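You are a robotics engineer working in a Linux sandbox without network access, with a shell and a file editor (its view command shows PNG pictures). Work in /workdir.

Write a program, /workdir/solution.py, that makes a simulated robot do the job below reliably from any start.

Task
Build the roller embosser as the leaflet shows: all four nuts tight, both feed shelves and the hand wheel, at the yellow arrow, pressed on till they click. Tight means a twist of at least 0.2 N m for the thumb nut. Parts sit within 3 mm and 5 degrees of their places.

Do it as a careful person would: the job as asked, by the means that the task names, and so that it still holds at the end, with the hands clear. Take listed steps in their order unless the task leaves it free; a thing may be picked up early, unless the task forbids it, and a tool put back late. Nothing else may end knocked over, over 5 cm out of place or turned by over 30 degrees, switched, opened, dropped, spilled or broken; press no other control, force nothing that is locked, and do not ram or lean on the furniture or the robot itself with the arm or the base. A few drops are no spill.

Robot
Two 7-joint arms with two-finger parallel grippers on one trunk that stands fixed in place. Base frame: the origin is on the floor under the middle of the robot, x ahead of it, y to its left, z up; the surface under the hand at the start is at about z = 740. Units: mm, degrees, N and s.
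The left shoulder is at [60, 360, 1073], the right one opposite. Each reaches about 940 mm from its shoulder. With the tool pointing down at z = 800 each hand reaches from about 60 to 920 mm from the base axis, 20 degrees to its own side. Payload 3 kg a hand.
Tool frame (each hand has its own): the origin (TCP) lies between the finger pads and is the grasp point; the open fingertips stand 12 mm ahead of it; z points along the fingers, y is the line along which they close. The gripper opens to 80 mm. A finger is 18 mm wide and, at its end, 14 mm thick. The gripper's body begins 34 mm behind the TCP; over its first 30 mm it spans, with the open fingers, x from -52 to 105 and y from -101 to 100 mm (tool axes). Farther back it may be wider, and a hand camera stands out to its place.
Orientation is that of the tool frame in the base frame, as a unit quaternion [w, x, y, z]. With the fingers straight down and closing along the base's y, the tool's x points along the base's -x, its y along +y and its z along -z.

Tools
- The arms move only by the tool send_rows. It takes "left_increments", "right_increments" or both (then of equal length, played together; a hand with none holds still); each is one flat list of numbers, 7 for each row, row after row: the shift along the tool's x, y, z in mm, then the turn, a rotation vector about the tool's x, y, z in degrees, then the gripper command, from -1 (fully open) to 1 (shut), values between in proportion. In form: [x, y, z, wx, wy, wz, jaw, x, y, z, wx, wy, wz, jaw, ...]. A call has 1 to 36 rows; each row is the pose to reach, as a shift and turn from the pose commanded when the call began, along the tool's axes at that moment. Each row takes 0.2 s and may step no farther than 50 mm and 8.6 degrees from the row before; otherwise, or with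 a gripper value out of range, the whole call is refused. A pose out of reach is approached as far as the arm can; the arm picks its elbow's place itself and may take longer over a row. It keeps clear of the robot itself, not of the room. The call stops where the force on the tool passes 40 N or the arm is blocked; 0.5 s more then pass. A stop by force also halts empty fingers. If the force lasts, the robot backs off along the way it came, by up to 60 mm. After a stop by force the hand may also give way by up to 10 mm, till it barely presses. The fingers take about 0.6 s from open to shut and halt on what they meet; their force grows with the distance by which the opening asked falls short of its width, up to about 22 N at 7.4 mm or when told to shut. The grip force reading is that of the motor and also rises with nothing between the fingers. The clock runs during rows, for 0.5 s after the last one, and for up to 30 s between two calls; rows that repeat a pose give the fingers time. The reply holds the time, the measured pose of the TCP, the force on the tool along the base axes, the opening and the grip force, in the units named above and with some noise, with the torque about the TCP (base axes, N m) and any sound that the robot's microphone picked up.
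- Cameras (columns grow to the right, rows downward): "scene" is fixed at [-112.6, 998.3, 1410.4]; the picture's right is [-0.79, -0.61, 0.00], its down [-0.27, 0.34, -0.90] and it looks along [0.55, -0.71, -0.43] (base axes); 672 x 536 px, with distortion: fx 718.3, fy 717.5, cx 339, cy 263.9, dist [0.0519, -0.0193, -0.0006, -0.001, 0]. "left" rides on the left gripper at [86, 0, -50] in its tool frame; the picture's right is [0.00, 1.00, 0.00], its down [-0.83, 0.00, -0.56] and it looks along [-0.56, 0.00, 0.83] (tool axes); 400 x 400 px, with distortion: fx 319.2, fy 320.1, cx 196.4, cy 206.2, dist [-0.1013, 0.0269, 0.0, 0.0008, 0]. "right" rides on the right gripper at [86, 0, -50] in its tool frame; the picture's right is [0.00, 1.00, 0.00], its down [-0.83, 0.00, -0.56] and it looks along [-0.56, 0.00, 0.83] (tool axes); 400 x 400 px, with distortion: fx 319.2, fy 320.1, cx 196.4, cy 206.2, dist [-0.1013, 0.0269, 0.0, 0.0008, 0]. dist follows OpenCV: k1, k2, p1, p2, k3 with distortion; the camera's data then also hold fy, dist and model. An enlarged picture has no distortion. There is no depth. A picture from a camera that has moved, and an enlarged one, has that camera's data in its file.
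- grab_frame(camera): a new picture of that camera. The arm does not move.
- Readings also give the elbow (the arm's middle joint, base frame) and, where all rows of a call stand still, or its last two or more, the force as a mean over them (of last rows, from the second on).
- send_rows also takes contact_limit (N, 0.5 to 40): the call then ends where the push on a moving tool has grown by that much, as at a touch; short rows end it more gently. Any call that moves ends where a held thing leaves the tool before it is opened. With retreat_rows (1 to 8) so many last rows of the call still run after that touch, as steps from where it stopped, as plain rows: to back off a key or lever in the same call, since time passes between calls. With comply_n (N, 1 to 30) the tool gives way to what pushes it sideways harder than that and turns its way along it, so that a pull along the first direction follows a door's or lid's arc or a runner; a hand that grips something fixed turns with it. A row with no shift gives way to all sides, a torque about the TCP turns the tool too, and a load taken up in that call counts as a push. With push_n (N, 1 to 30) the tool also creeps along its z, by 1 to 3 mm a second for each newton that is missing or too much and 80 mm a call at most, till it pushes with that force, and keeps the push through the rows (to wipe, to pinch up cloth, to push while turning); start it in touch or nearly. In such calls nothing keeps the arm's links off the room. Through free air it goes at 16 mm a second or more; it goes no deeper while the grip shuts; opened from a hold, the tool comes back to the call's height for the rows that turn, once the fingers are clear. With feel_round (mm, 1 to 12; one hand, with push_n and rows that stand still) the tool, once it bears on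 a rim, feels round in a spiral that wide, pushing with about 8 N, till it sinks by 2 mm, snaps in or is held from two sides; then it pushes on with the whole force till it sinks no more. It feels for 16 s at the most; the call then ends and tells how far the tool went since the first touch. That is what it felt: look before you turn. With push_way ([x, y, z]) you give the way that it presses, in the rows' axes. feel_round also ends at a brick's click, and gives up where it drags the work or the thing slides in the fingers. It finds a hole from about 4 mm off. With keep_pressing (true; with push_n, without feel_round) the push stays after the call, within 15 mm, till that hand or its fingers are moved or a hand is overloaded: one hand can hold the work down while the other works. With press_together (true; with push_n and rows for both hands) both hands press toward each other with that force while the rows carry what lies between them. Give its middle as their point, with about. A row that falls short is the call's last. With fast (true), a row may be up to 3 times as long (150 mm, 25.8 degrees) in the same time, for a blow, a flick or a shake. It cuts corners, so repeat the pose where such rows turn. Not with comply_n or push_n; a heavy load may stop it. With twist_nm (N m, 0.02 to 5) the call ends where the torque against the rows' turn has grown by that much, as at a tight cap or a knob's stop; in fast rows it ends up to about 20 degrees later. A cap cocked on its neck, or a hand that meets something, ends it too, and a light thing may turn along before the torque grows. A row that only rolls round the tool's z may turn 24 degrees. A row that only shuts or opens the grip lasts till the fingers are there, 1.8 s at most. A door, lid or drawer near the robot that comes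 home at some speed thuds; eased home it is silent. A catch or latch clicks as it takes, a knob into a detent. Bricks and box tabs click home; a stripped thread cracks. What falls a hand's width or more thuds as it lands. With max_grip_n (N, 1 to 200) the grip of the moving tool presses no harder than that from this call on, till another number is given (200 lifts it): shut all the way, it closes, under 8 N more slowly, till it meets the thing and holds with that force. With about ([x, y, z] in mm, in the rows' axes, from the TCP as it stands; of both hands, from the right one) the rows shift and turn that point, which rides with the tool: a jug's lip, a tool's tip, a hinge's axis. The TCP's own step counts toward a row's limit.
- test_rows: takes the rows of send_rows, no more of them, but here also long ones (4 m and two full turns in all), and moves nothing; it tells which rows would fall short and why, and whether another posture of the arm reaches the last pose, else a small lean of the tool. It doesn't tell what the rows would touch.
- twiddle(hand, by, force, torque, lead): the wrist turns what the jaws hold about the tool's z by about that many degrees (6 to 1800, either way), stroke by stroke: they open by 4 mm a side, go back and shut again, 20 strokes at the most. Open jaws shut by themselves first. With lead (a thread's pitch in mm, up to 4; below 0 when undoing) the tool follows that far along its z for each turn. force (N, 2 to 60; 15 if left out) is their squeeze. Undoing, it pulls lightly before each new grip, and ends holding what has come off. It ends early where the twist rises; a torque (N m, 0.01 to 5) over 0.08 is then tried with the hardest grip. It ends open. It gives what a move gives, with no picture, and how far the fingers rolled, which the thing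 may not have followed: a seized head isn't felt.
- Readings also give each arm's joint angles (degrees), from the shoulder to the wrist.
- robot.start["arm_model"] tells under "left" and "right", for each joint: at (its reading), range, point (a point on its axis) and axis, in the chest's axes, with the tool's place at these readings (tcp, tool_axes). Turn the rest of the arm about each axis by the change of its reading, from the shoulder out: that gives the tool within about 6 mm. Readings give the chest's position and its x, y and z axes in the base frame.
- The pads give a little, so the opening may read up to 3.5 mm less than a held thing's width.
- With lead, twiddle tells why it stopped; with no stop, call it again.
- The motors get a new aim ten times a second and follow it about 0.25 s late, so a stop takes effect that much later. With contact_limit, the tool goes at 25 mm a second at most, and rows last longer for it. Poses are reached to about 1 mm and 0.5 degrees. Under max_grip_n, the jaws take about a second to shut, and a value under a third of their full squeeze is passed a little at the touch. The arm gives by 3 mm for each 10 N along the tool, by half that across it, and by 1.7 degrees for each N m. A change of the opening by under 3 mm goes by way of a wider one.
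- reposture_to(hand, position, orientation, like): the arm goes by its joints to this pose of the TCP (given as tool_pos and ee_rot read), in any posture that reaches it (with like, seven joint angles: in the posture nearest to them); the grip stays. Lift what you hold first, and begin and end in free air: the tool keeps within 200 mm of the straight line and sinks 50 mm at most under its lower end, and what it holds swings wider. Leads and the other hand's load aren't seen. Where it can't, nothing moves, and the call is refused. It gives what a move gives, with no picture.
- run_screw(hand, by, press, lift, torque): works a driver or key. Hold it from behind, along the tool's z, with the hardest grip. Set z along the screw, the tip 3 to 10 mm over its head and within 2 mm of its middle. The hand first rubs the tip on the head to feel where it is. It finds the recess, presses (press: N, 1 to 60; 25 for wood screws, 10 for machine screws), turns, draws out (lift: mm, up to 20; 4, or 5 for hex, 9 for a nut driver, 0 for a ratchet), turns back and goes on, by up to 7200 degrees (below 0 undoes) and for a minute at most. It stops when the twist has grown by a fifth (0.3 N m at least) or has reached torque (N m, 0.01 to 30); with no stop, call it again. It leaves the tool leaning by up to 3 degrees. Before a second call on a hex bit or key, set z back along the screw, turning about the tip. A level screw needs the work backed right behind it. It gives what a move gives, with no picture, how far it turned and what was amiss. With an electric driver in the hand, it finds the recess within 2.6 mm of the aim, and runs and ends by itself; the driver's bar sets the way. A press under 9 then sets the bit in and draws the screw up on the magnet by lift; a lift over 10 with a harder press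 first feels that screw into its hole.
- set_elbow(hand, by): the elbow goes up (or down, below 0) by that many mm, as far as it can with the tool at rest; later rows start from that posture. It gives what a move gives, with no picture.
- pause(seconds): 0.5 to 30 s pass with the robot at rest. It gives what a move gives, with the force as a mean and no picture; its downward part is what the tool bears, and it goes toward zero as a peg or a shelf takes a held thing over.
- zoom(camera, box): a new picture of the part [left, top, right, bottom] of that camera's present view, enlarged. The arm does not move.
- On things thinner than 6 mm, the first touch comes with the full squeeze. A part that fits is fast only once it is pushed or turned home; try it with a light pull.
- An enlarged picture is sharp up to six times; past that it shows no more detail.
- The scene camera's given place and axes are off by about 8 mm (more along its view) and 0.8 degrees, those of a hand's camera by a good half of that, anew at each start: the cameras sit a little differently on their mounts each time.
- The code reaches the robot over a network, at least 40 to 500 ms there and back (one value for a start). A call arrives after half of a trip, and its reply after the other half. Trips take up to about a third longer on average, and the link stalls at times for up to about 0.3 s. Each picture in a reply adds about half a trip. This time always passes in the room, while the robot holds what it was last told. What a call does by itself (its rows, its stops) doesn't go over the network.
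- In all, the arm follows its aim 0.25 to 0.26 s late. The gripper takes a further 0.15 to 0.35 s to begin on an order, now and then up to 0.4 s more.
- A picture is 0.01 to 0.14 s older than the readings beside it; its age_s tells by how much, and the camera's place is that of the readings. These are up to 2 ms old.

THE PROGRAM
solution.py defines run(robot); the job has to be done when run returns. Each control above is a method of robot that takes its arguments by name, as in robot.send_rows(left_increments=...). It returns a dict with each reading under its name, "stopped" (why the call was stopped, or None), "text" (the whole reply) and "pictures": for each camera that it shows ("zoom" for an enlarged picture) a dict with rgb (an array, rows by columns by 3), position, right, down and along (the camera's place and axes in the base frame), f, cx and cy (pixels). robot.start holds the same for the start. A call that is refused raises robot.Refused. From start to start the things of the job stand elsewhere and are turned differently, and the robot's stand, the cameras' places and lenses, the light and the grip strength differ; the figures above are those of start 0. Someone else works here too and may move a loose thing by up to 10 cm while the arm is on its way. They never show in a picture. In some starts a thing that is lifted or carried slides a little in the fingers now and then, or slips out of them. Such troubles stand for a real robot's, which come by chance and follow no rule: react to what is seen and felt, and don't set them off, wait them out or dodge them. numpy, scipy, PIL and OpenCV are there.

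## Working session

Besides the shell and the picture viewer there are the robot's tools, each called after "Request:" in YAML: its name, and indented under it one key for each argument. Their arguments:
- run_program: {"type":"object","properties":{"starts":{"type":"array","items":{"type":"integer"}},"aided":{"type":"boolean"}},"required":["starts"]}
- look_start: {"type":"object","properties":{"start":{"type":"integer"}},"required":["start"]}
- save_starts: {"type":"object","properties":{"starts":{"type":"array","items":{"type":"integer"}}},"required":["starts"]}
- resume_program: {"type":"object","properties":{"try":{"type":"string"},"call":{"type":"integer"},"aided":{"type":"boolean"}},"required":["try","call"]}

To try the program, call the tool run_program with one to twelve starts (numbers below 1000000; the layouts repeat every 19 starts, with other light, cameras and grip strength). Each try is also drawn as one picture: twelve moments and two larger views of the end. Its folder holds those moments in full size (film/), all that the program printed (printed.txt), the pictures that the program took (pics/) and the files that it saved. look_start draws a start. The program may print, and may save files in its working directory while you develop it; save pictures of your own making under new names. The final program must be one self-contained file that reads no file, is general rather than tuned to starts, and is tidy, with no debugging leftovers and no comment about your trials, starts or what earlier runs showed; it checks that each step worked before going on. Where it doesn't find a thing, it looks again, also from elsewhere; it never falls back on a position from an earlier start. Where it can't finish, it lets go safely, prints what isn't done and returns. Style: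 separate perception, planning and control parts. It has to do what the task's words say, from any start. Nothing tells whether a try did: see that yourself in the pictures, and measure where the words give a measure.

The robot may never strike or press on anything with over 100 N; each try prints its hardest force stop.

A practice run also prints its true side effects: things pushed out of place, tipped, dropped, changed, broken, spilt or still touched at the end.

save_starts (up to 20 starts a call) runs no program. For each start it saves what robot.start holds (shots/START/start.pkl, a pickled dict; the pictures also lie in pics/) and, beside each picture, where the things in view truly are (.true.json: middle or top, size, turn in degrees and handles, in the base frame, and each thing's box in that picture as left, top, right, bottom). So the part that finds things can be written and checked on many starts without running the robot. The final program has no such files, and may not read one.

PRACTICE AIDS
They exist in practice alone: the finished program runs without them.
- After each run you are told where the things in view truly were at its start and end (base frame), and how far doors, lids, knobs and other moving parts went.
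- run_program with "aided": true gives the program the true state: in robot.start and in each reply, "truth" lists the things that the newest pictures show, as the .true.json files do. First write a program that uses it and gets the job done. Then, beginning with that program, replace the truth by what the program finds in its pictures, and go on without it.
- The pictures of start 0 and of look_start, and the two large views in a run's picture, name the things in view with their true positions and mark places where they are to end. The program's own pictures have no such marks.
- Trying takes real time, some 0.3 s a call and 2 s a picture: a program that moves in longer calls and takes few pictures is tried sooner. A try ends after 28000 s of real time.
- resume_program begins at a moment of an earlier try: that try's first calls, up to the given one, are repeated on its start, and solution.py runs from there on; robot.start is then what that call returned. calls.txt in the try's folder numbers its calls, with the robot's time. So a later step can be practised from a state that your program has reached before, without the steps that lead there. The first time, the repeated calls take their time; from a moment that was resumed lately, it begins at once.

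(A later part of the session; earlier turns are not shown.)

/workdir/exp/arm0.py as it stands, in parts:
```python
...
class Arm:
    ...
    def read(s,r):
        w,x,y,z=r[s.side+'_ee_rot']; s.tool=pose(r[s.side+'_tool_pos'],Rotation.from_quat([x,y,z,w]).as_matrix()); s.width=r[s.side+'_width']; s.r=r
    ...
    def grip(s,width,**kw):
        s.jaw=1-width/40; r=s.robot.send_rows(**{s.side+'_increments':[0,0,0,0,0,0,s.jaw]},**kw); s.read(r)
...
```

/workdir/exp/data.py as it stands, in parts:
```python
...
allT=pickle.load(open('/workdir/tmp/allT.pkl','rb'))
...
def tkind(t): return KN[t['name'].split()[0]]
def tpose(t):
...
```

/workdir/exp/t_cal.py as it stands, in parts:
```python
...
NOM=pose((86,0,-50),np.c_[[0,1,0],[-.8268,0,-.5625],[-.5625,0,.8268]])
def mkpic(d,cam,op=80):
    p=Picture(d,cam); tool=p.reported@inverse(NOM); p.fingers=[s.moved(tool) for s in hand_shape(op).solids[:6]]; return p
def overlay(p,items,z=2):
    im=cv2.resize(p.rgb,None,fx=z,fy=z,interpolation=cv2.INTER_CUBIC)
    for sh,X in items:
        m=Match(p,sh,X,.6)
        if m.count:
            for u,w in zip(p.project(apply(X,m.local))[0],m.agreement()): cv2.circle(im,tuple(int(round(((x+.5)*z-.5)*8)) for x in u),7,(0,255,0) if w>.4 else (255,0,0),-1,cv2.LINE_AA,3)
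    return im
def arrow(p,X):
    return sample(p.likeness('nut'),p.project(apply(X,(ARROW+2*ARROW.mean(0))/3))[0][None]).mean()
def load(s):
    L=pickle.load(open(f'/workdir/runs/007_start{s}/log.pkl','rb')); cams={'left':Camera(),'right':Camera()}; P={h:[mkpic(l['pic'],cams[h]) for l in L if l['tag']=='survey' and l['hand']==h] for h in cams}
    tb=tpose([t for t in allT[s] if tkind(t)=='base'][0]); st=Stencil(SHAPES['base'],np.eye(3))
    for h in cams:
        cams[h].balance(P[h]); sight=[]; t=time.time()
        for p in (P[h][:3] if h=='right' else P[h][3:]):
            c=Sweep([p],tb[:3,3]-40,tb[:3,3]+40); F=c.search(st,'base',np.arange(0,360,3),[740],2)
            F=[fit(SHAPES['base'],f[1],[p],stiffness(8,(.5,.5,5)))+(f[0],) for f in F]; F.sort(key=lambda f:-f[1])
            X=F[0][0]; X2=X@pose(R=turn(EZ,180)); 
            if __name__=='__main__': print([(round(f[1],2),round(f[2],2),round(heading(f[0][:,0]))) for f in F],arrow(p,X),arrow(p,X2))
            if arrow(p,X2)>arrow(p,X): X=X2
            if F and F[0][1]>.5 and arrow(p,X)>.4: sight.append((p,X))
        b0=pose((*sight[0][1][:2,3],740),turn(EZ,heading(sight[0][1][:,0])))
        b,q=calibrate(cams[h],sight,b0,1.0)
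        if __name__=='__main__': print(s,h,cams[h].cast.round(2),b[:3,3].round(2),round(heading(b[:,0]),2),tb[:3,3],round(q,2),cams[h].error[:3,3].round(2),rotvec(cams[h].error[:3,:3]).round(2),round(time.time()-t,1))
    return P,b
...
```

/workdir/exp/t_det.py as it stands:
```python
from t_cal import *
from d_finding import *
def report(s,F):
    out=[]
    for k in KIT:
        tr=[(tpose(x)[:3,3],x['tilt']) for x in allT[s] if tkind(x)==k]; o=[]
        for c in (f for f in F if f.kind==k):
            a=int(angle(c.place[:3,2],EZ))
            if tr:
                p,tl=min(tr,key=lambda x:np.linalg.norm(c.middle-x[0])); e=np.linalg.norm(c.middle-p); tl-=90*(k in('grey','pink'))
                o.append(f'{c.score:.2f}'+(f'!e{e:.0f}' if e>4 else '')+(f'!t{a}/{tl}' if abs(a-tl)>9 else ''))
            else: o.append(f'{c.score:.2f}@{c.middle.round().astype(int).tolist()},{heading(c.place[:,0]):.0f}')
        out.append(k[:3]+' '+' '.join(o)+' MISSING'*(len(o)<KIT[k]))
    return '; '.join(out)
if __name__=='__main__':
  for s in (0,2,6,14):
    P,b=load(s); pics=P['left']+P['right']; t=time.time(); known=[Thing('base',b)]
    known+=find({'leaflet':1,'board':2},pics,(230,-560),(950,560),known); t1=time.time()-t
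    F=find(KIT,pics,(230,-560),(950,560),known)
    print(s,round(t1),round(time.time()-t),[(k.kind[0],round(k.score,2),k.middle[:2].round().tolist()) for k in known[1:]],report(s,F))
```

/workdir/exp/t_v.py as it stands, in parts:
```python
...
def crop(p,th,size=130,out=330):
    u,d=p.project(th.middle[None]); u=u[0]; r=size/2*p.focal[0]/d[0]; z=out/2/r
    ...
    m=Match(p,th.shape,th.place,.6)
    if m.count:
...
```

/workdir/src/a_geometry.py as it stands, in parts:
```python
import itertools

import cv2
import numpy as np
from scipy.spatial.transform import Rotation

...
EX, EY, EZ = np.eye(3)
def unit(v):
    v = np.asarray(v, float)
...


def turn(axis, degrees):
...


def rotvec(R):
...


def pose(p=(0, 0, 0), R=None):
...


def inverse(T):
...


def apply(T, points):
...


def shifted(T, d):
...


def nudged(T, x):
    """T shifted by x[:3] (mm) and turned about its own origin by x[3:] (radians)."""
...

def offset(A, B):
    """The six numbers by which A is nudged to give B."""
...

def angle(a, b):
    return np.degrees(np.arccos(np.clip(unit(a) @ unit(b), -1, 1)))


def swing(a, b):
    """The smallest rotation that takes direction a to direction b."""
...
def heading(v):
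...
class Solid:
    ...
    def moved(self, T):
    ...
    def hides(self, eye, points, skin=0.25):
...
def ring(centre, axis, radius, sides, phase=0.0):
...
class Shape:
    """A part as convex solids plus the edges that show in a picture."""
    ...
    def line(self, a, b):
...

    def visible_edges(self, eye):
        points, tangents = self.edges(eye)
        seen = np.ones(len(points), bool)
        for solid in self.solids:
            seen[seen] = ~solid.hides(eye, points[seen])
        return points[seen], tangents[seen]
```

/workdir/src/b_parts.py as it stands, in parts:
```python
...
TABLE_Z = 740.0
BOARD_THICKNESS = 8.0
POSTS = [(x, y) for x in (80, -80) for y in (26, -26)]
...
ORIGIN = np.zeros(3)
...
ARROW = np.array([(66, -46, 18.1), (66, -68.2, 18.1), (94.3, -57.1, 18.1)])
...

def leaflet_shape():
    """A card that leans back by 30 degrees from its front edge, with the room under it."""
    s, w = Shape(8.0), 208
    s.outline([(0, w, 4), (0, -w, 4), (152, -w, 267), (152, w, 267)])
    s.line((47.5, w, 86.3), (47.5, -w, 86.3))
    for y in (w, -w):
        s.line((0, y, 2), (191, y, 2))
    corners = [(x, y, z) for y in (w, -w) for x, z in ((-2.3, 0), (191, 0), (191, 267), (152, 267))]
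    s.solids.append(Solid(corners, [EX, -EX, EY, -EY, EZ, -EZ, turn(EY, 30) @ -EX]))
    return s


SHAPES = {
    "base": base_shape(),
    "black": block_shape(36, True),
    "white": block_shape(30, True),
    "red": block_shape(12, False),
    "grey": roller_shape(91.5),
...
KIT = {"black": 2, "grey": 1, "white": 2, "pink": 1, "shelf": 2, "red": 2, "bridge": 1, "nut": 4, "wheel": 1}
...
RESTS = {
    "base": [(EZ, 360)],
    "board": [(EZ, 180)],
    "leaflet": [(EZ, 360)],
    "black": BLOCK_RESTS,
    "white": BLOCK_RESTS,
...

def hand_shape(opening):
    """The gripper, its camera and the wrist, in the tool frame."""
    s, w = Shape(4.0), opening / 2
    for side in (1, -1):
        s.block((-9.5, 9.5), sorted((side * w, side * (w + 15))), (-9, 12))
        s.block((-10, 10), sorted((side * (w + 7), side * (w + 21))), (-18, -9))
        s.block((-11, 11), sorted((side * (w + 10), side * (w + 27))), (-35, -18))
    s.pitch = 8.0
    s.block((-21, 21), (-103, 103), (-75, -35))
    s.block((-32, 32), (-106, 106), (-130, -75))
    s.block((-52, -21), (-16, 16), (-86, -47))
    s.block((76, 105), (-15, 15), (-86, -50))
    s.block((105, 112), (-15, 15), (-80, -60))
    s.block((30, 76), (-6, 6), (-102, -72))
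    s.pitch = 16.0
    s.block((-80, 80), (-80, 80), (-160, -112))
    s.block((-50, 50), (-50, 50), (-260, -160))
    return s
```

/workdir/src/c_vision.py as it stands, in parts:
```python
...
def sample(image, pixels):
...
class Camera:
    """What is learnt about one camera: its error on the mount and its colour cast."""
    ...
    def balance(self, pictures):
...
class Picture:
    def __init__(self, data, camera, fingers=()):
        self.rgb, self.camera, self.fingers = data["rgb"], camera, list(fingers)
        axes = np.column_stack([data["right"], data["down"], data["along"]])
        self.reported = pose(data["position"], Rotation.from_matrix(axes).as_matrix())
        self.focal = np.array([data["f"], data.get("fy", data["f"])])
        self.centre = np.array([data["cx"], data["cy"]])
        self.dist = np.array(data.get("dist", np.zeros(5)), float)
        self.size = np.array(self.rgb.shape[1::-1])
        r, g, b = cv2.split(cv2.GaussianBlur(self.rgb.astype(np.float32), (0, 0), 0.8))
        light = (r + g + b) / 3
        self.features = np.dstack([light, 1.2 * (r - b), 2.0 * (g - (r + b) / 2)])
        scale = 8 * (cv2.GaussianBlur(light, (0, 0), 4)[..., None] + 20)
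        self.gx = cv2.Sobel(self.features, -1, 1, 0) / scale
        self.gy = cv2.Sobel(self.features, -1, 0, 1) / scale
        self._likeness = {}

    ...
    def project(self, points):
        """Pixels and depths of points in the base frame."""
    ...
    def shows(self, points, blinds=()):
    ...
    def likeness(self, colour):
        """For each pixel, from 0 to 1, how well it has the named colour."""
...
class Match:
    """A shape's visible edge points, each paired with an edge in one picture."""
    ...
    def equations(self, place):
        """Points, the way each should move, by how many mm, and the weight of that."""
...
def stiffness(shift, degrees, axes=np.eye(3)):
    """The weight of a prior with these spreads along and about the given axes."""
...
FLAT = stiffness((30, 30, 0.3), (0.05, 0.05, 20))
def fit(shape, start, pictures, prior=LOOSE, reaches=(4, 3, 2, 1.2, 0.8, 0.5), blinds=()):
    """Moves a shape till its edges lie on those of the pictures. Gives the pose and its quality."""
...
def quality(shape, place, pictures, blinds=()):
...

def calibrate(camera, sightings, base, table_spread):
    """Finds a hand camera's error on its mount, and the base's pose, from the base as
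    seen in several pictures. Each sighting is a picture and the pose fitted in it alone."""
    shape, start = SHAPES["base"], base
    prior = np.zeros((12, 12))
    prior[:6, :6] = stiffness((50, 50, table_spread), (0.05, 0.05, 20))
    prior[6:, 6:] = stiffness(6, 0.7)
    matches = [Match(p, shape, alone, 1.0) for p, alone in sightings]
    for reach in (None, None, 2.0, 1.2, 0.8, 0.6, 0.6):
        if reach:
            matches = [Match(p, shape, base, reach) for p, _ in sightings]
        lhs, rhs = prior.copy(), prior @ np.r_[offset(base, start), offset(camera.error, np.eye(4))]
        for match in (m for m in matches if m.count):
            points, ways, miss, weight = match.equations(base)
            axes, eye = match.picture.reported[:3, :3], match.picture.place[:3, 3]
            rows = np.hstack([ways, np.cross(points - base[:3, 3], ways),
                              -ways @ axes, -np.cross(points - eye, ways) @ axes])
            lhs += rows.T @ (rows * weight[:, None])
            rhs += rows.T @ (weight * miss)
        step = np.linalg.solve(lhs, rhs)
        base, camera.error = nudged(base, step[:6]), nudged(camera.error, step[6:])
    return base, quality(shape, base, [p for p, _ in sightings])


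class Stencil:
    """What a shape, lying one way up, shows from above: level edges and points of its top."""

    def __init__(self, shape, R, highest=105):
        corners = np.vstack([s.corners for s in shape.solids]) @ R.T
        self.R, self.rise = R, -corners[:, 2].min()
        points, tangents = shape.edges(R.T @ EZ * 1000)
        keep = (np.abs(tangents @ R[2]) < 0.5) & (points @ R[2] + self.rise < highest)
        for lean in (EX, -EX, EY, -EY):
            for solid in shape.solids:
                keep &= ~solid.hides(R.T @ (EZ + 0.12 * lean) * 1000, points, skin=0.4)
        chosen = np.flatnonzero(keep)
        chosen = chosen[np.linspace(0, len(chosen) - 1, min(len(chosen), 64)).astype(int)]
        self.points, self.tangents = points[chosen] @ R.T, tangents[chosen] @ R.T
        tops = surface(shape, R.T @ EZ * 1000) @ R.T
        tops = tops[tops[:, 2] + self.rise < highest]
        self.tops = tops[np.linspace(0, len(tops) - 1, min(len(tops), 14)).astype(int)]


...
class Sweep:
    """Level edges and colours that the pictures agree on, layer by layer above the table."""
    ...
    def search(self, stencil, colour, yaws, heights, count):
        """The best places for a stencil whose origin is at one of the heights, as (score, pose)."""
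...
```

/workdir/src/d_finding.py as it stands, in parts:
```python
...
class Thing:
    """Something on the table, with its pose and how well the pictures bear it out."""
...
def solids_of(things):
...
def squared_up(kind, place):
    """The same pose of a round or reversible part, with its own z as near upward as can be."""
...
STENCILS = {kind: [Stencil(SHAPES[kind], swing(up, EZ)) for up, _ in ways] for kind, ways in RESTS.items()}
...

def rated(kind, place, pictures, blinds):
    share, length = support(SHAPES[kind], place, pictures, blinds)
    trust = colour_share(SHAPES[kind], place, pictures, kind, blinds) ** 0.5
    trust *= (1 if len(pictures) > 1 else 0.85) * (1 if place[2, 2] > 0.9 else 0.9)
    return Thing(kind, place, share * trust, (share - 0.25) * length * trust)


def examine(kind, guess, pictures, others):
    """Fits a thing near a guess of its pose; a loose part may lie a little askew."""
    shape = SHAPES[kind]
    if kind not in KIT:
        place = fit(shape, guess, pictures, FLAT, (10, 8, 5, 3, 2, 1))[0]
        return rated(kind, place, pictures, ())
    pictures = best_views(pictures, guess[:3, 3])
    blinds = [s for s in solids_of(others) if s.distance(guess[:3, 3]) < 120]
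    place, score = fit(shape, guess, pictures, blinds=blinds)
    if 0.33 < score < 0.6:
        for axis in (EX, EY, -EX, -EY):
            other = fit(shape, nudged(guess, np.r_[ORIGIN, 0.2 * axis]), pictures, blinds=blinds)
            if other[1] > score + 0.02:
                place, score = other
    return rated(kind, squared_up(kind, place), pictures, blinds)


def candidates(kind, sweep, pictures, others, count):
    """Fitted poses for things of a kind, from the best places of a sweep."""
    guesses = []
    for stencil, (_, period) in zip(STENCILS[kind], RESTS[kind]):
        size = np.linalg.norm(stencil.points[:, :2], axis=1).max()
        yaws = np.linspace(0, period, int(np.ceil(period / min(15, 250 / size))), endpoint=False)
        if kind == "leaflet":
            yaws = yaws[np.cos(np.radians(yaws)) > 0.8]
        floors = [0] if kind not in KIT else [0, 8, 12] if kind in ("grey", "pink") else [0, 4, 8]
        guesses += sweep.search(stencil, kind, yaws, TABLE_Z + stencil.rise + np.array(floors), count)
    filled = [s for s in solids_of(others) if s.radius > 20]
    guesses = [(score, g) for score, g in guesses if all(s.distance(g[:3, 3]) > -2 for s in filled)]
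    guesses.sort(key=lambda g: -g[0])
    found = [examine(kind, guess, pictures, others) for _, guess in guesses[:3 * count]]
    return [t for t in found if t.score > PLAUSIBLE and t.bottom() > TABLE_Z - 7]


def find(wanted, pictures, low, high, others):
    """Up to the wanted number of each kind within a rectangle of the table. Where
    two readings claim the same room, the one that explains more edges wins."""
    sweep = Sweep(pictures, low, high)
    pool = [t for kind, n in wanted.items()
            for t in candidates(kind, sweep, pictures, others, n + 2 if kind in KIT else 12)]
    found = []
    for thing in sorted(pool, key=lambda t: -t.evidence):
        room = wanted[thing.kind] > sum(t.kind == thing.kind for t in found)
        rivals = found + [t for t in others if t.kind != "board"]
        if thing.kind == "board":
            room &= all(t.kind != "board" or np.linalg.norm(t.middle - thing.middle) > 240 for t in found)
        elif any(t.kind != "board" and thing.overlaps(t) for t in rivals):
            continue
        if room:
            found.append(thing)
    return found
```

```bash
cd /workdir
python - <<'E'
s=open('src/b_parts.py').read()
s=s.replace('''

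def hand_shape(opening):''','''

# Where each part ends, in the base's frame.
SEATS = {
    "black": [(80, 0, 35.8), (-80, 0, 35.8)],
    "grey": [(0, 0, 48.3)],
    "white": [(80, 0, 68.8), (-80, 0, 68.8)],
    "pink": [(0, 0, 78.8)],
    "shelf": [(0, 43, 43), (0, -43, 43)],
    "red": [(80, 0, 89.8), (-80, 0, 89.8)],
    "bridge": [(0, 0, 99.8)],
    "nut": [(x, y, 111.8) for x, y in POSTS],
    "wheel": [(107, 0, 78.8)],
}
MOUNT = pose((86, 0, -50), np.column_stack([EY, unit((-0.8268, 0, -0.5625)), unit((-0.5625, 0, 0.8268))]))


@functools.cache
def hand_shape(opening):''')
open('src/b_parts.py','w').write(s)
s=open('src/a_geometry.py').read()
s=s.replace("import itertools\n\nimport cv2\nimport numpy as np\n","import functools\nimport itertools\nimport re\n\nimport cv2\nimport numpy as np\nfrom scipy.spatial import ConvexHull\n")
s=s.replace('''    def visible_edges(self, eye):''','''    @functools.cached_property
    def cloud(self):
        """Points on all edges and along the cylinders, for clearance checks."""
        sides = [spine + r * way for spine, axis, r in self.tubes for way in ring((0, 0, 0), axis, 1, 8)]
        return np.vstack([self.points, *sides, *(s.corners for s in self.solids)])

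    def distance(self, points):
        """A lower bound of how near the nearest of the points comes to the shape."""
        return min(solid.distance(points).min() for solid in self.solids)

    def visible_edges(self, eye):''')
s=s.replace('''def angle(a, b):
    return np.degrees(np.arccos(np.clip(unit(a) @ unit(b), -1, 1)))''','''def dot(a, b):
    return (a * b).sum(-1)


def angle(a, b):
    return np.degrees(np.arccos(np.clip(dot(unit(a), unit(b)), -1, 1)))''')
open('src/a_geometry.py','w').write(s)

s=open('src/c_vision.py').read()
a=s.index("def calibrate("); b=s.index("class Stencil")
s=s[:a]+'''def calibrate(sightings, base):
    """Finds the hand cameras' errors on their mounts, and the base's pose, from the base as
    seen in several pictures. Each sighting is a picture and the pose fitted in it alone."""
    shape, start = SHAPES["base"], base
    cameras = list(dict.fromkeys(p.camera for p, _ in sightings))
    prior = block_diag(stiffness((50, 50, 0.5), (0.05, 0.05, 20)), *[stiffness(6, 0.7)] * len(cameras))
    matches = [Match(p, shape, alone, 1.0) for p, alone in sightings]
    for reach in (None, None, 2.0, 1.2, 0.8, 0.6, 0.6):
        if reach:
            matches = [Match(p, shape, base, reach) for p, _ in sightings]
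        lhs = prior.copy()
        rhs = prior @ np.concatenate([offset(base, start), *(offset(c.error, np.eye(4)) for c in cameras)])
        for match in (m for m in matches if m.count):
            points, ways, miss, weight = match.equations(base)
            axes, eye = match.picture.reported[:3, :3], match.picture.place[:3, 3]
            rows = np.zeros((match.count, len(cameras) + 1, 6))
            rows[:, 0] = np.hstack([ways, np.cross(points - base[:3, 3], ways)])
            rows[:, 1 + cameras.index(match.picture.camera)] = -np.hstack([ways @ axes, np.cross(points - eye, ways) @ axes])
            rows = rows.reshape(match.count, -1)
            lhs += rows.T @ (rows * weight[:, None])
            rhs += rows.T @ (weight * miss)
        steps = np.linalg.solve(lhs, rhs).reshape(-1, 6)
        base = nudged(base, steps[0])
        for camera, step in zip(cameras, steps[1:]):
            camera.error = nudged(camera.error, step)
    return base, quality(shape, base, [p for p, _ in sightings])


'''+s[b:]
s=s.replace('''    def __init__(self, data, camera, fingers=()):
        self.rgb, self.camera, self.fingers = data["rgb"], camera, list(fingers)
''','''    def __init__(self, data, camera, opening):
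        self.rgb, self.camera = data["rgb"], camera
''').replace('''        self.focal = np.array(''','''        tool = self.reported @ inverse(MOUNT)
        self.fingers = [s.moved(tool) for s in hand_shape(round(opening)).solids[:6]]
        self.focal = np.array(''')
open('src/c_vision.py','w').write(s)
s=open('src/a_geometry.py').read()
s=s.replace("from scipy.spatial import ConvexHull\n","from scipy.linalg import block_diag\nfrom scipy.spatial import ConvexHull\n")
open('src/a_geometry.py','w').write(s)

s=open('src/d_finding.py').read()
s=s.replace('''def rated(''','''def yellowness(points, facing, pictures, blinds=()):
    """How far the pictures show a patch as yellow: from -1 (not at all) to 1, and 0 if unseen."""
    votes = []
    for p in pictures:
        slant = unit(p.place[:3, 3] - points[0]) @ facing
        seen = points[p.shows(points, blinds)]
        if slant > 0.1 and len(seen):
            votes.append(slant * (2 * sample(p.likeness("nut"), p.project(seen)[0][None]).mean() - 1))
    return sum(votes) / max(1.0, np.abs(votes).sum())


def arrow_seen(place, pictures, blinds=()):
    return yellowness(apply(place, (ARROW + 2 * ARROW.mean(0)) / 3), EZ, pictures, blinds)


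def right_way_round(kind, place, pictures, blinds=()):
    """Turns the base or the wheel end for end if its yellow mark shows at the other end."""
    def mark(T):
        if kind == "base":
            return arrow_seen(T, pictures, blinds)
        return yellowness(apply(T, ring(9.2 * EX, EX, 9.5, 8)), T[:3, 0], pictures, blinds)

    return max((place, place @ pose(R=turn(EZ, 180))), key=mark)


def rated(''')
s=s.replace('''        place = fit(shape, guess, pictures, FLAT, (10, 8, 5, 3, 2, 1))[0]
''','''        place = fit(shape, guess, pictures, FLAT, (10, 8, 5, 3, 2, 1))[0]
        if kind == "leaflet":
            place = max((place @ pose((0, y, 0)) for y in range(-60, 61, 6)),
                        key=lambda T: fit(LEAFLET_ENDS, T, pictures, FLAT, (3, 1.5))[1])
''')
s=s.replace('''    return rated(kind, squared_up(kind, place), pictures, blinds)
''','''    place = squared_up(kind, place)
    if kind == "wheel":
        place = right_way_round(kind, place, pictures, blinds)
    return rated(kind, place, pictures, blinds)
''')
s=s.replace("def candidates(kind, sweep, pictures, others, count):","def candidates(kind, sweep, pictures, others, count, highest):")
s=s.replace('''        floors = [0] if kind not in KIT else [0, 8, 12] if kind in ("grey", "pink") else [0, 4, 8]
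        guesses += sweep.search(stencil, kind, yaws, TABLE_Z + stencil.rise + np.array(floors), count)''','''        floors = np.arange(0, highest + 5 * (kind in ("grey", "pink")) + 1, 4) if kind in KIT else np.zeros(1)
        guesses += sweep.search(stencil, kind, yaws, TABLE_Z + stencil.rise + floors, count)''')
s=s.replace("def find(wanted, pictures, low, high, others):","def find(wanted, pictures, low, high, others, highest=BOARD_THICKNESS):").replace("n + 2 if kind in KIT else 12)]","n + 2 if kind in KIT else 4 * n, highest)]")
s+='''

def sight_base(picture, low, high, blinds=()):
    """The base's pose as one picture alone shows it within a rectangle of the table, or None."""
    prior = stiffness(8, (0.5, 0.5, 5))
    guesses = Sweep([picture], low, high).search(STENCILS["base"][0], "base", np.arange(0, 180, 3), [TABLE_Z], 2)
    fits = [fit(SHAPES["base"], guess, [picture], prior, blinds=blinds) for _, guess in guesses]
    place, score = max(fits, key=lambda f: f[1], default=(None, 0))
    if score < 0.5:
        return None
    place = right_way_round("base", place, [picture], blinds)
    return place if arrow_seen(place, [picture], blinds) > 0.2 else None


def levelled(place):
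    return pose((*place[:2, 3], TABLE_Z), turn(EZ, heading(place[:3, 0])))


class Scene:
    """What is known of the table: the base with its fitted parts, and the things around it."""

    def __init__(self):
        self.base = None
        self.fitted = []
        self.furniture = []
        self.loose = []
        self.cradles = []

    def machine(self):
        if self.base is None:
            return []
        return [Thing("base", self.base)] + [Thing(kind, self.base @ seat) for kind, seat in self.fitted]

    def things(self, without=None):
        return self.machine() + self.furniture + [t for t in self.loose if t is not without]

    def free_seats(self, kind):
        taken = [seat[:3, 3] for k, seat in self.fitted if k == kind]
        return [pose(p) for p in SEATS[kind] if all(np.linalg.norm(p - q) > 15 for q in taken)]

    def track_base(self, picture, held=()):
        """Refits the base in a new picture. Tells whether it shows where it was expected."""
        blinds = solids_of(self.machine()[1:] + list(held) + self.loose)
        prior = stiffness((1.5, 1.5, 0.2), (0.02, 0.02, 0.5))
        place, score = fit(SHAPES["base"], self.base, [picture], prior, (3, 2, 1.2, 0.8, 0.5), blinds)
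        note("base", picture, "base", place, score, self.base, blinds)  # debug
        if score > 0.45:
            self.base = place
        return score > 0.45


def held_pose(kind, expected, tool, picture):
    """Fits a part that is in the fingers; it can only have slid or swung in the plane of the pads."""
    prior = stiffness((3, 0.8, 3), (0.7, 4, 0.7), tool[:3, :3])
    place, score = fit(SHAPES[kind], expected, [picture], prior, (2.5, 1.8, 1.2, 0.8, 0.5, 0.4))
    if score < 0.55:
        for x, z, swung in itertools.product((-6, 0, 6), (0, 6), (-10, 0, 10)):
            guess = tool @ pose((x, 0, z), turn(EY, swung)) @ inverse(tool) @ expected
            other = fit(SHAPES[kind], guess, [picture], prior, (2.5, 1.8, 1.2, 0.8, 0.5, 0.4))
            if other[1] > score + 0.07:
                place, score = other
    return place, score
'''
open('src/d_finding.py','w').write(s)
s=open('src/b_parts.py').read()
s=s.replace('''def leaflet_shape():
    """A card that leans back by 30 degrees from its front edge, with the room under it."""
    s, w = Shape(8.0), 208
    s.outline([(0, w, 4), (0, -w, 4), (152, -w, 267), (152, w, 267)])
    s.line((47.5, w, 86.3), (47.5, -w, 86.3))
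    for y in (w, -w):
        s.line((0, y, 2), (191, y, 2))
''','''def leaflet_shape(lengthwise=True):
    """A card that leans back by 30 degrees from its front edge, with the room under it."""
    s, w = Shape(8.0), 208
    for x, z in ((0, 4), (47.5, 86.3), (152, 267)) if lengthwise else ():
        s.line((x, w, z), (x, -w, z))
    for y in (w, -w):
        s.outline([(191, y, 2), (0, y, 3), (152, y, 267)], closed=False)
''').replace('KIT = {','LEAFLET_ENDS = leaflet_shape(lengthwise=False)\nKIT = {')
open('src/b_parts.py','w').write(s)
E
cat > src/e_planning.py <<'E'
from d_finding import *  # module

# ======================================================================
# Planning: reach, clearance, viewpoints, grasps and places to set down
# ======================================================================

DOWN = np.diag([-1.0, 1.0, -1.0])
SKYLINE = TABLE_Z + 125
STANDOFF = 45.0


def facing(yaw, tilt=0.0):
    """The tool pointing down, turned by yaw, its camera lowered by tilt."""
    return turn(EZ, yaw) @ turn(EY, tilt) @ DOWN


def raised(T, rise):
    return shifted(T, rise * EZ)


def backed(tool, distance):
    return shifted(tool, -distance * tool[:3, 2])


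class Reach:
    """The measures of one arm, for judging tool poses and for the ways between them."""

    UPPER_ARM, FOREARM, WRIST_OFFSET, WRIST_TO_TCP = 326.6, 392.8, 88.0, 207.0

    def __init__(self, sign):
        self.sign, self.shoulder = sign, np.array([60.0, 360.0 * sign, 1073.0])

    def posture(self, tools):
        """With the elbow up: shoulder-to-wrist distance, and the wrist's twist, bend and roll."""
        x, z = tools[..., :3, 0], tools[..., :3, 2]
        flange = tools[..., :3, 3] - self.WRIST_TO_TCP * z - self.shoulder
        radial = unit(flange * (1, 1, 0))
        out = unit(radial - z * dot(radial, z)[..., None])
        for _ in range(3):
            wrist = flange - self.WRIST_OFFSET * out
            span = np.linalg.norm(wrist, axis=-1)
            spread = (self.FOREARM ** 2 + span ** 2 - self.UPPER_ARM ** 2) / (2 * self.FOREARM * span)
            slope = (np.arcsin(wrist[..., 2] / span) - np.arccos(spread.clip(-1, 1)) - 0.21)[..., None]
            forearm = unit(wrist * (1, 1, 0)) * np.cos(slope) + EZ * np.sin(slope)
            out = unit(forearm - z * dot(forearm, z)[..., None])
            out = out * np.where(dot(out, radial) < 0, -1, 1)[..., None]
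        twist = angle(np.cross(out, z), np.cross(EZ, radial))
        bend = np.degrees(np.arctan2(dot(forearm, out), dot(forearm, z)))
        roll = self.sign * np.degrees(np.arctan2(dot(np.cross(out, x), z), -dot(out, x)))
        return span, twist, bend, (roll + 225) % 360 - 225

    def strain(self, tools):
        """How awkward tool poses are for the arm; infinite where it can't take them."""
        span, twist, bend, roll = self.posture(tools)
        cost = (np.maximum(span - 640, 0) / 35) ** 2 + (np.maximum(320 - span, 0) / 45) ** 2
        cost = cost + (twist / 60) ** 2 + (np.maximum(25 - bend, 0) / 25) ** 2
        cost = cost + (np.abs(roll + 45) / 130) ** 4 + (np.maximum(np.abs(roll + 45) - 135, 0) / 12) ** 2
        return np.where((span < 712) & (span > 235) & (bend > -22) & (np.abs(roll + 45) < 157), cost, np.inf)

    def chart(self, tool):
        """Position, lean and yaw of a pose; the yaw is counted the way the wrist can turn."""
        lean = swing(-EZ, tool[:3, 2])
        yaw = heading(-lean.T @ tool[:3, 0])
        near = heading(tool[:3, 3] - self.shoulder) + self.sign * self.posture(tool)[3]
        return np.r_[tool[:3, 3], rotvec(lean), near + (yaw - near + 180) % 360 - 180]

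    def steps(self, poses, stride, degrees=8.2):
        """The way through a list of poses, from the first one on, in steps of limited size."""
        way = []
        for a, b in itertools.pairwise(map(self.chart, poses)):
            d = b - a
            n = int(np.ceil(max(np.linalg.norm(d[:3]) / stride, (np.linalg.norm(d[3:6]) + abs(d[6])) / degrees, 1e-3)))
            for v in a + np.outer(np.arange(1, n + 1) / n, d):
                way.append(pose(v[:3], Rotation.from_rotvec(v[3:6], degrees=True).as_matrix() @ facing(v[6])))
        return way


def clearance(shape, place, things):
    """Room to spare between a shape and the table and things; below zero it comes too near."""
    points = apply(place, shape.cloud)
    room = points[:, 2].min() - TABLE_Z - 1.2
    low, high = points.min(0) - 25, points.max(0) + 25
    for thing in things:
        theirs = apply(thing.place, thing.shape.cloud)
        if (theirs.min(0) < high).all() and (theirs.max(0) > low).all():
            near = min(thing.shape.distance(apply(inverse(thing.place), points)),
                       shape.distance(apply(inverse(place), theirs)))
            room = min(room, near - {"leaflet": 14.0, "board": 1.2}.get(thing.kind, 2.0))
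    return room


def hand_clear(tools, opening, things):
    return all(clearance(hand_shape(round(opening)), tool, things) > 0 for tool in tools)


def lowest(shape, places):
    """The height of a shape's lowest corner, for one pose or many."""
    corners = np.vstack([s.corners for s in shape.solids])
    return (places[..., 2, :3] @ corners.T).min(-1) + places[..., 2, 3]


def aloft(tool, load=None):
    """The pose lifted, if need be, till the hand and its load pass over the machine."""
    bottom = lowest(hand_shape(80), tool)
    if load is not None:
        bottom = min(bottom, lowest(SHAPES[load[0]], tool @ load[1]))
    return raised(tool, max(0.0, SKYLINE + 14 - bottom))


def route(reach, start, goal, things, load=None):
    """Poses that lead up from the start and across to above the goal, or None.
    A load is the kind of a held part and its pose in the tool frame."""
    a, b = aloft(start, load), aloft(goal, load)
    middle = reach.steps([a, b], 20)
    middle = middle[len(middle) // 2]
    tall = [t for t in things if t.kind == "leaflet"]
    for detour in (None, (0, 0, 50), (-90, 0, 30), (90, 0, 30), (-180, 0, 60), (170, 0, 60)):
        way = [a, b] if detour is None else [a, aloft(shifted(middle, detour), load), b]
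        samples = reach.steps(way, 30, 15)[:-1]
        bodies = [(hand_shape(80), T) for T in samples] + [(SHAPES[load[0]], T @ load[1]) for T in samples if load]
        if all(lowest(s, T) > SKYLINE + 4 and clearance(s, T, tall) > -6 for s, T in bodies):
            if all(225 < reach.posture(T)[0] < 716 for T in samples):
                return way
    return None


def viewpoint(target, distance, yaw, tilt):
    R = facing(yaw, tilt)
    return pose(target - R @ (MOUNT[:3, 3] + distance * MOUNT[:3, 2]), R)


def viewpoints(reach, target, distance, tilt, yaw, things):
    """Tool poses from which the camera sees a target freely, as (cost, pose), the best first."""
    options = []
    for more, turned, lean in itertools.product((0, 40, 90), range(-180, 180, 20), (0, -15, 12, -30)):
        tool = viewpoint(target, distance + more, yaw + turned, tilt + lean)
        options.append((float(reach.strain(tool)) + more / 40 + abs(turned) / 50 + abs(lean) / 12, tool))
    blinds = [s for s in solids_of(things) if s.distance(target) > 5 and s.radius > 20]
    for cost, tool in sorted((o for o in options if o[0] < np.inf), key=lambda o: o[0]):
        eye = (tool @ MOUNT)[:3, 3]
        if lowest(hand_shape(80), tool) > SKYLINE + 8 and hand_clear([tool], 80, things):
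            if not any(s.hides(eye, target[None], skin=-4)[0] for s in blinds):
                yield cost, tool


# Ways to grip: the part's axis that the fingers close along, the width there, the points
# gripped, and how far short of them the TCP stays. Parts are fitted with the first grip.
def along(axis, places, centre=ORIGIN):
    return [centre + np.asarray(axis) * p for p in places]


GRIPS = {
    "black": [(EX, 20, along(EY, (0, 14, -14), 6 * EZ), (4,)), (EY, 74, [ORIGIN], (5, 9, 13)),
              (EZ, 36, along(EY, (15, -15)), (5,))],
    "white": [(EX, 20, along(EY, (0, 14, -14), 3 * EZ), (4,)), (EY, 74, [ORIGIN], (5, 9, 13)),
              (EZ, 30, along(EY, (15, -15)), (5,))],
    "red": [(EX, 20, along(EY, (0, 14, -14)), (8.3, 10.5)), (EY, 74, [ORIGIN], (8.3, 10.5, 13)),
            (EZ, 12, [ORIGIN], (5, 9))],
    "grey": [(EY, 30, along(EX, (0, 15, -15, 40, -40)), (1,))],
    "pink": [(EY, 30, along(EX, (0, 15, -15, 40, -40)), (1,))],
    "shelf": [(EX, 6, along(EY, (15, -15, 0), np.array((46, 0, 27))), (8,)),
              (EX, 6, [(46, 8, 0), (46, -8, 0), (46, 0, -20), (46, 8, -20), (46, -8, -20)], (0, 5)),
              (EZ, 3, along(EY, (12, -12), 19.4 * EZ), (0,)), (EY, 50, along(EX, (0, 30), 19.4 * EZ), (5,))],
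    "bridge": [(EY, 14, along(EX, (0, 18, -18), 14 * EZ), (6,)), (EZ, 8, along(EY, (22, -22)), (0,)),
               (EY, 74, [ORIGIN], (7,))],
    "nut": [(EY, 25.5, [2 * EZ], (5, 8)), (EZ, 16, [ORIGIN], (3,))],
    "wheel": [(EY, 54, [ORIGIN], (0, 6, 9)), (EX, 18, [ORIGIN], (8,))],
}
# How far the tool may lean from the vertical when a part is fitted, and how far it had best.
FITTING_LEANS = {"black": (21, 0), "white": (21, 0), "red": (21, 0), "grey": (11, 0), "pink": (11, 0),
                 "shelf": (11, 0), "bridge": (16, 0), "nut": (1, 0), "wheel": (46, 25)}
# How high over its seat a part is lined up, and from how high it may slide home by itself.
HOVER = {"black": 111, "white": 75, "red": 45, "grey": 36, "pink": 36, "shelf": 42, "bridge": 33, "nut": 24}
SLIDE = {"black": 84, "white": 48, "red": 18, "bridge": 6}


class Grasps:
    """All the ways to hold one kind of part, as tool poses in the part's frame."""

    def __init__(self, kind):
        self.kind = kind
        rows = []
        for n, (axis, width, points, shorts) in enumerate(GRIPS[kind]):
            for (i, point), (j, short) in itertools.product(enumerate(points), enumerate(shorts)):
                for z, y in itertools.product(ring(ORIGIN, axis, 1, 72), (axis, -axis)):
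                    tool = pose(point - short * z, np.column_stack([np.cross(y, z), y, z]))
                    rows.append((tool, width, n == 0, 0.8 * n + 0.3 * min(i, 3) + 0.6 * j + (width > 70)))
        self.tools, self.widths, self.usual, self.costs = map(np.array, zip(*rows))
        axis = EX if kind == "wheel" else EZ
        turns = {"pink": [0], "nut": range(0, 360, 15), "wheel": range(0, 360, 15)}.get(kind, [0, 180])
        self.symmetries = np.array([pose(R=turn(axis, a)) for a in turns])

    @functools.cache
    def possible(self, n):
        """Whether the fingers, just short of shut, and the hand keep off the rest of the part."""
        hand, part = hand_shape(round(self.widths[n] + 4)), SHAPES[self.kind]
        return min(hand.distance(apply(inverse(self.tools[n]), part.cloud)),
                   part.distance(apply(self.tools[n], hand.cloud))) > 0.4


GRASPS = {kind: Grasps(kind) for kind in KIT}


class Transfer:
    """One arm takes a thing, whose pose counts as start, and brings it to the pose end."""

    def __init__(self, reach, thing, start, end, grasp, width, opening):
        self.reach, self.thing, self.start, self.end = reach, thing, start, end
        self.grasp, self.width, self.opening = grasp, width, opening
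        self.load = (thing.kind, inverse(grasp))

    def poses(self):
        take, leave = self.start @ self.grasp, self.end @ self.grasp
        before = backed(take, STANDOFF)
        return [aloft(before), before, take, aloft(take, self.load), aloft(leave, self.load), leave]


def lean_of(tools):
    return angle(tools[..., :3, 2], -EZ)


def opening_for(take, width, things, thing):
    """The widest opening with which the hand gets to a grasp and up again, or None."""
    way = [backed(take, d) for d in (0, 15, 30, STANDOFF)]
    way += [raised(T, rise) for T in (take, way[-1]) for rise in (20, 50, 90)]
    for opening in dict.fromkeys(min(80, width + more) for more in (18, 12, 8)):
        if hand_clear(way, opening, things) and clearance(hand_shape(round(opening)), take, [thing]) > -1.5:
            return opening
    return None


def transfers(thing, ends, end_costs, reaches, things, fitting):
    """Ways to bring a thing to one of the poses in ends, the easiest first."""
    kind, grasps = thing.kind, GRASPS[thing.kind]
    starts = thing.place @ grasps.symmetries
    takes, leaves = starts[:, None] @ grasps.tools, ends[:, None] @ grasps.tools
    most, best = FITTING_LEANS[kind] if fitting else (56, 0)
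    take_costs = np.where(lean_of(takes) < 56, grasps.costs + (lean_of(takes) / 22) ** 2, np.inf)
    leave_costs = np.where((lean_of(leaves) < most) & (grasps.usual | (not fitting)),
                           end_costs[:, None] + (np.abs(lean_of(leaves) - best) / (8 if fitting else 22)) ** 2, np.inf)
    usable = np.isfinite(take_costs).any(0) & np.isfinite(leave_costs).any(0)
    options = []
    for reach in reaches:
        sides = []
        for tools, costs in ((takes, take_costs), (leaves, leave_costs)):
            costs = np.where(usable, costs, np.inf)
            live = np.isfinite(costs)
            low, high = tools[live], tools[live]
            high[:, 2, 3] = np.maximum(high[:, 2, 3], SKYLINE + 45)
            costs[live] += np.maximum(reach.strain(low), reach.strain(high))
            costs[live] += np.where(lowest(hand_shape(40), low) > TABLE_Z + 1.2, 0, np.inf)
            sides.append(costs)
        for n in np.flatnonzero(usable):
            firsts, lasts = (np.argsort(c[:, n])[:min(12, np.isfinite(c[:, n]).sum())] for c in sides)
            options += [(sides[0][i, n] + sides[1][j, n], reach, n, i, j) for i in firsts for j in lasts]

    @functools.cache
    def opening(n, i):
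        return opening_for(takes[i, n], grasps.widths[n], things, Thing(kind, starts[i])) if grasps.possible(n) else None

    @functools.cache
    def can_leave(n, j):
        tool = raised(leaves[j, n], SLIDE.get(kind, 0) * fitting)
        way = [raised(tool, rise) for rise in (0, 15, 40, 80)]
        way += [backed(tool, d) for d in (15, STANDOFF)] if kind != "wheel" or not fitting else []
        return hand_clear(way, min(80, grasps.widths[n] + 9), things)

    for cost, reach, n, i, j in sorted(options, key=lambda o: o[0])[:20000]:
        if opening(n, i) and can_leave(n, j):
            yield Transfer(reach, thing, starts[i], ends[j], grasps.tools[n], grasps.widths[n], opening(n, i))


def fittings(scene, thing, reaches):
    """Ways to bring a thing straight to one of its free seats."""
    yaws = range(0, 360, 30) if thing.kind == "nut" else [0]
    ends = np.array([scene.base @ seat @ pose(R=turn(EZ, a)) for seat in scene.free_seats(thing.kind) for a in yaws])
    return transfers(thing, ends, np.zeros(len(ends)), reaches, scene.things(without=thing), fitting=True)


def free_spots(scene, thing, radius):
    """Level places on the table or a board with room around them, as (cost, point)."""
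    others = scene.things(without=thing)
    outline = ConvexHull(np.vstack([s.corners[:, :2] for s in solids_of(scene.things())])).equations
    grid = np.mgrid[300:800:15, -450:480:15, TABLE_Z + 4:TABLE_Z + 5].reshape(3, -1).T.astype(float)
    grid = grid[(grid[:, :2] @ outline[:, :2].T + outline[:, 2]).max(1) < -radius - 15]
    room = np.full(len(grid), 130.0)
    for other in others + scene.cradles:
        local = np.abs(apply(inverse(other.place), grid))
        if other.kind == "board":
            outside = (local[:, :2] - (155, 125)).max(1)
            room[np.abs(outside) < radius + 8] = 0
            grid[outside < 0, 2] = TABLE_Z + BOARD_THICKNESS + 4
        else:
            cloud = apply(other.place, other.shape.cloud)
            apart = np.linalg.norm(grid[:, None, :2] - cloud[::4, :2], axis=2).min(1)
            apart[other.shape.solids[0].distance(apply(inverse(other.place), grid)) < 0] = 0
            room = np.minimum(room, apart - radius - 0.4 * min(cloud[:, 2].max() - TABLE_Z, 100))
    spots = []
    while len(spots) < 8 and room.max() > 8:
        i = room.argmax()
        spots.append((40 / (room[i] + 10), grid[i] - 4 * EZ))
        room[np.linalg.norm(grid - grid[i], axis=1) < 70] = 0
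    return spots


def resting_poses(scene, thing, up):
    """Poses, and their costs, in which a thing can be set down with one axis of its own upward."""
    shape, level = thing.shape, swing(up, EZ)
    radius = np.linalg.norm((shape.cloud @ level.T)[:, :2], axis=1).max()
    ends, costs = [], []
    for (cost, spot), yaw in itertools.product(free_spots(scene, thing, radius), range(0, 360, 30)):
        for axis, askew in [(EX, 0)] + list(itertools.product((EX, EY), (7, -7, 14, -14))):
            end = pose(spot, turn(EZ, yaw) @ turn(axis, askew) @ level)
            ends.append(raised(end, spot[2] - lowest(shape, end)))
            costs.append(cost + abs(askew) / 4)
    return np.array(ends).reshape(-1, 4, 4), np.array(costs)


def stagings(scene, thing, reaches, righting=True):
    """Ways to set a thing down elsewhere: the usual way up if that can be done, else
    a quarter turn nearer to that, else as it lies but with more room around it."""
    usual = RESTS[thing.kind][0][0]
    steady = [up for up, _ in RESTS[thing.kind] if np.abs(up).max() == 1]
    steady += [-up for up in steady if abs(up[2]) == 0 and thing.kind not in ("nut", "wheel")]
    present = min(steady, key=lambda up: angle(up, thing.place[2, :3]))
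    ups = [present]
    if righting:
        nearer = [up for up in steady if 1 < angle(up, usual) < angle(thing.place[2, :3], usual) - 45]
        ups = [usual] + nearer[:2] + [present] * (angle(present, usual) > 1)
    for up in ups:
        ends, costs = resting_poses(scene, thing, up)
        if len(ends):
            costs += np.min([np.linalg.norm(ends[:, :2, 3] - scene.base[:2, 3], axis=1) / 400], axis=0)
            yield from itertools.islice(transfers(thing, ends, costs, reaches, scene.things(without=thing), False), 12)
E
cat > exp/t_plan.py <<'E'
from data import *
import d_finding; d_finding.note=lambda *a:None
from e_planning import *
import time
RE=[Reach(1),Reach(-1)]
st=pickle.load(open('/workdir/shots/8/start.pkl','rb'))
for r,h in zip(RE,('left','right')):
    w,x,y,z=st[h+'_ee_rot']; print(np.round(r.posture(pose(st[h+'_tool_pos'],Rotation.from_quat([x,y,z,w]).as_matrix())),1),st[h+'_joint angles'])
from t_cal import load
for s in (0,2,6,14):
    P,b=load(s); pics=P['left']+P['right']; sc=Scene(); sc.base=b
    try: sc.furniture,sc.loose=pickle.load(open(f'/workdir/tmp/scene{s}.pkl','rb'))
    except FileNotFoundError:
        sc.furniture=find({'leaflet':1,'board':2},pics,(230,-560),(950,560),sc.things()); sc.loose=find(KIT,pics,(230,-560),(950,560),sc.things()); pickle.dump((sc.furniture,sc.loose),open(f'/workdir/tmp/scene{s}.pkl','wb'))
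    sc.cradles=[t for t in sc.loose if t.kind in('grey','pink','wheel')]
    print(s,[(k.kind[0],round(k.score,2),k.middle[:2].round().tolist()) for k in sc.furniture])
    for k in KIT:
        for th in [t for t in sc.loose if t.kind==k]:
            t=time.time(); p=next(fittings(sc,th,RE),None); how='fit'
            if p is None: p=next(stagings(sc,th,RE),None); how='stage'
            if p is None: print('  ',k,'NONE',th.middle.round(),round(time.time()-t,1))
            elif how=='stage' or lean_of(p.start@p.grasp)>12 or time.time()-t>2: print('  ',k,how,p.reach.sign,th.middle.round(),'tilt',int(angle(th.place[:3,2],EZ)),'w',p.width,p.opening,'lean',int(lean_of(p.start@p.grasp)),int(lean_of(p.end@p.grasp)),p.end[:3,3].round(),int(angle(p.end[:3,2],EZ)),round(time.time()-t,1))
            sc.loose.remove(th); sc.fitted.append((k,sc.free_seats(k)[0] if how=='stage' else pose((inverse(b)@p.end)[:3,3])))
E
python - <<'E'
s=open('exp/t_cal.py').read()
a=s.index("def mkpic"); b=s.index("def overlay")
s=s[:a]+"from d_finding import *\ndef mkpic(d,cam,op=80): return Picture(d,cam,op)\n"+s[b:]
a=s.index("def arrow(")
s=s[:a]+'''def load(s):
    L=pickle.load(open(f'/workdir/runs/007_start{s}/log.pkl','rb')); cams={'left':Camera(),'right':Camera()}; P={h:[mkpic(l['pic'],cams[h]) for l in L if l['tag']=='survey' and l['hand']==h] for h in cams}
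    tb=tpose([t for t in allT[s] if tkind(t)=='base'][0])
    for h in cams: cams[h].balance(P[h])
    sight=[(p,sight_base(p,tb[:3,3]-40,tb[:3,3]+40)) for p in P['right'][:3]+P['left'][3:]]; sight=[x for x in sight if x[1] is not None]
    b,q=calibrate(sight,levelled(sight[0][1]))
    return P,b
'''
open('exp/t_cal.py','w').write(s)
E
cd exp; python t_plan.py 2>&1 | sed 's/np.float64//g'
```

```text
[380.6   0.   56.5  18.1] [8.8, -20.2, 9.0, 143.6, 3.7, 56.4, 15.2]
[486.1   0.   62.6  19.2] [13.9, -4.8, 5.1, 122.3, 0.5, 62.5, 18.8]
0 [('b', 0.6, [590.0, -311.0]), ('b', 0.58, [585.0, 210.0]), ('l', 0.64, [821.0, -30.0])]
   shelf fit -1 [430.  87. 776.] tilt 13 w 6 24 lean 13 0 [538. -53. 783.] 0 0.4
Traceback (most recent call last):
  File "/workdir/exp/t_plan.py", line 20, in <module>
    if p is None: p=next(stagings(sc,th,RE),None); how='stage'
                    ~~~~^^^^^^^^^^^^^^^^^^^^^^^^^
  File "/workdir/src/e_planning.py", line 329, in stagings
    ups = [usual] + nearer[:2] + [present] * (angle(present, usual) > 1)
                                 ~~~~~~~~~~^~~~~~~~~~~~~~~~~~~~~~~~~~~~~
TypeError: can't multiply sequence by non-int of type 'numpy.bool'
```

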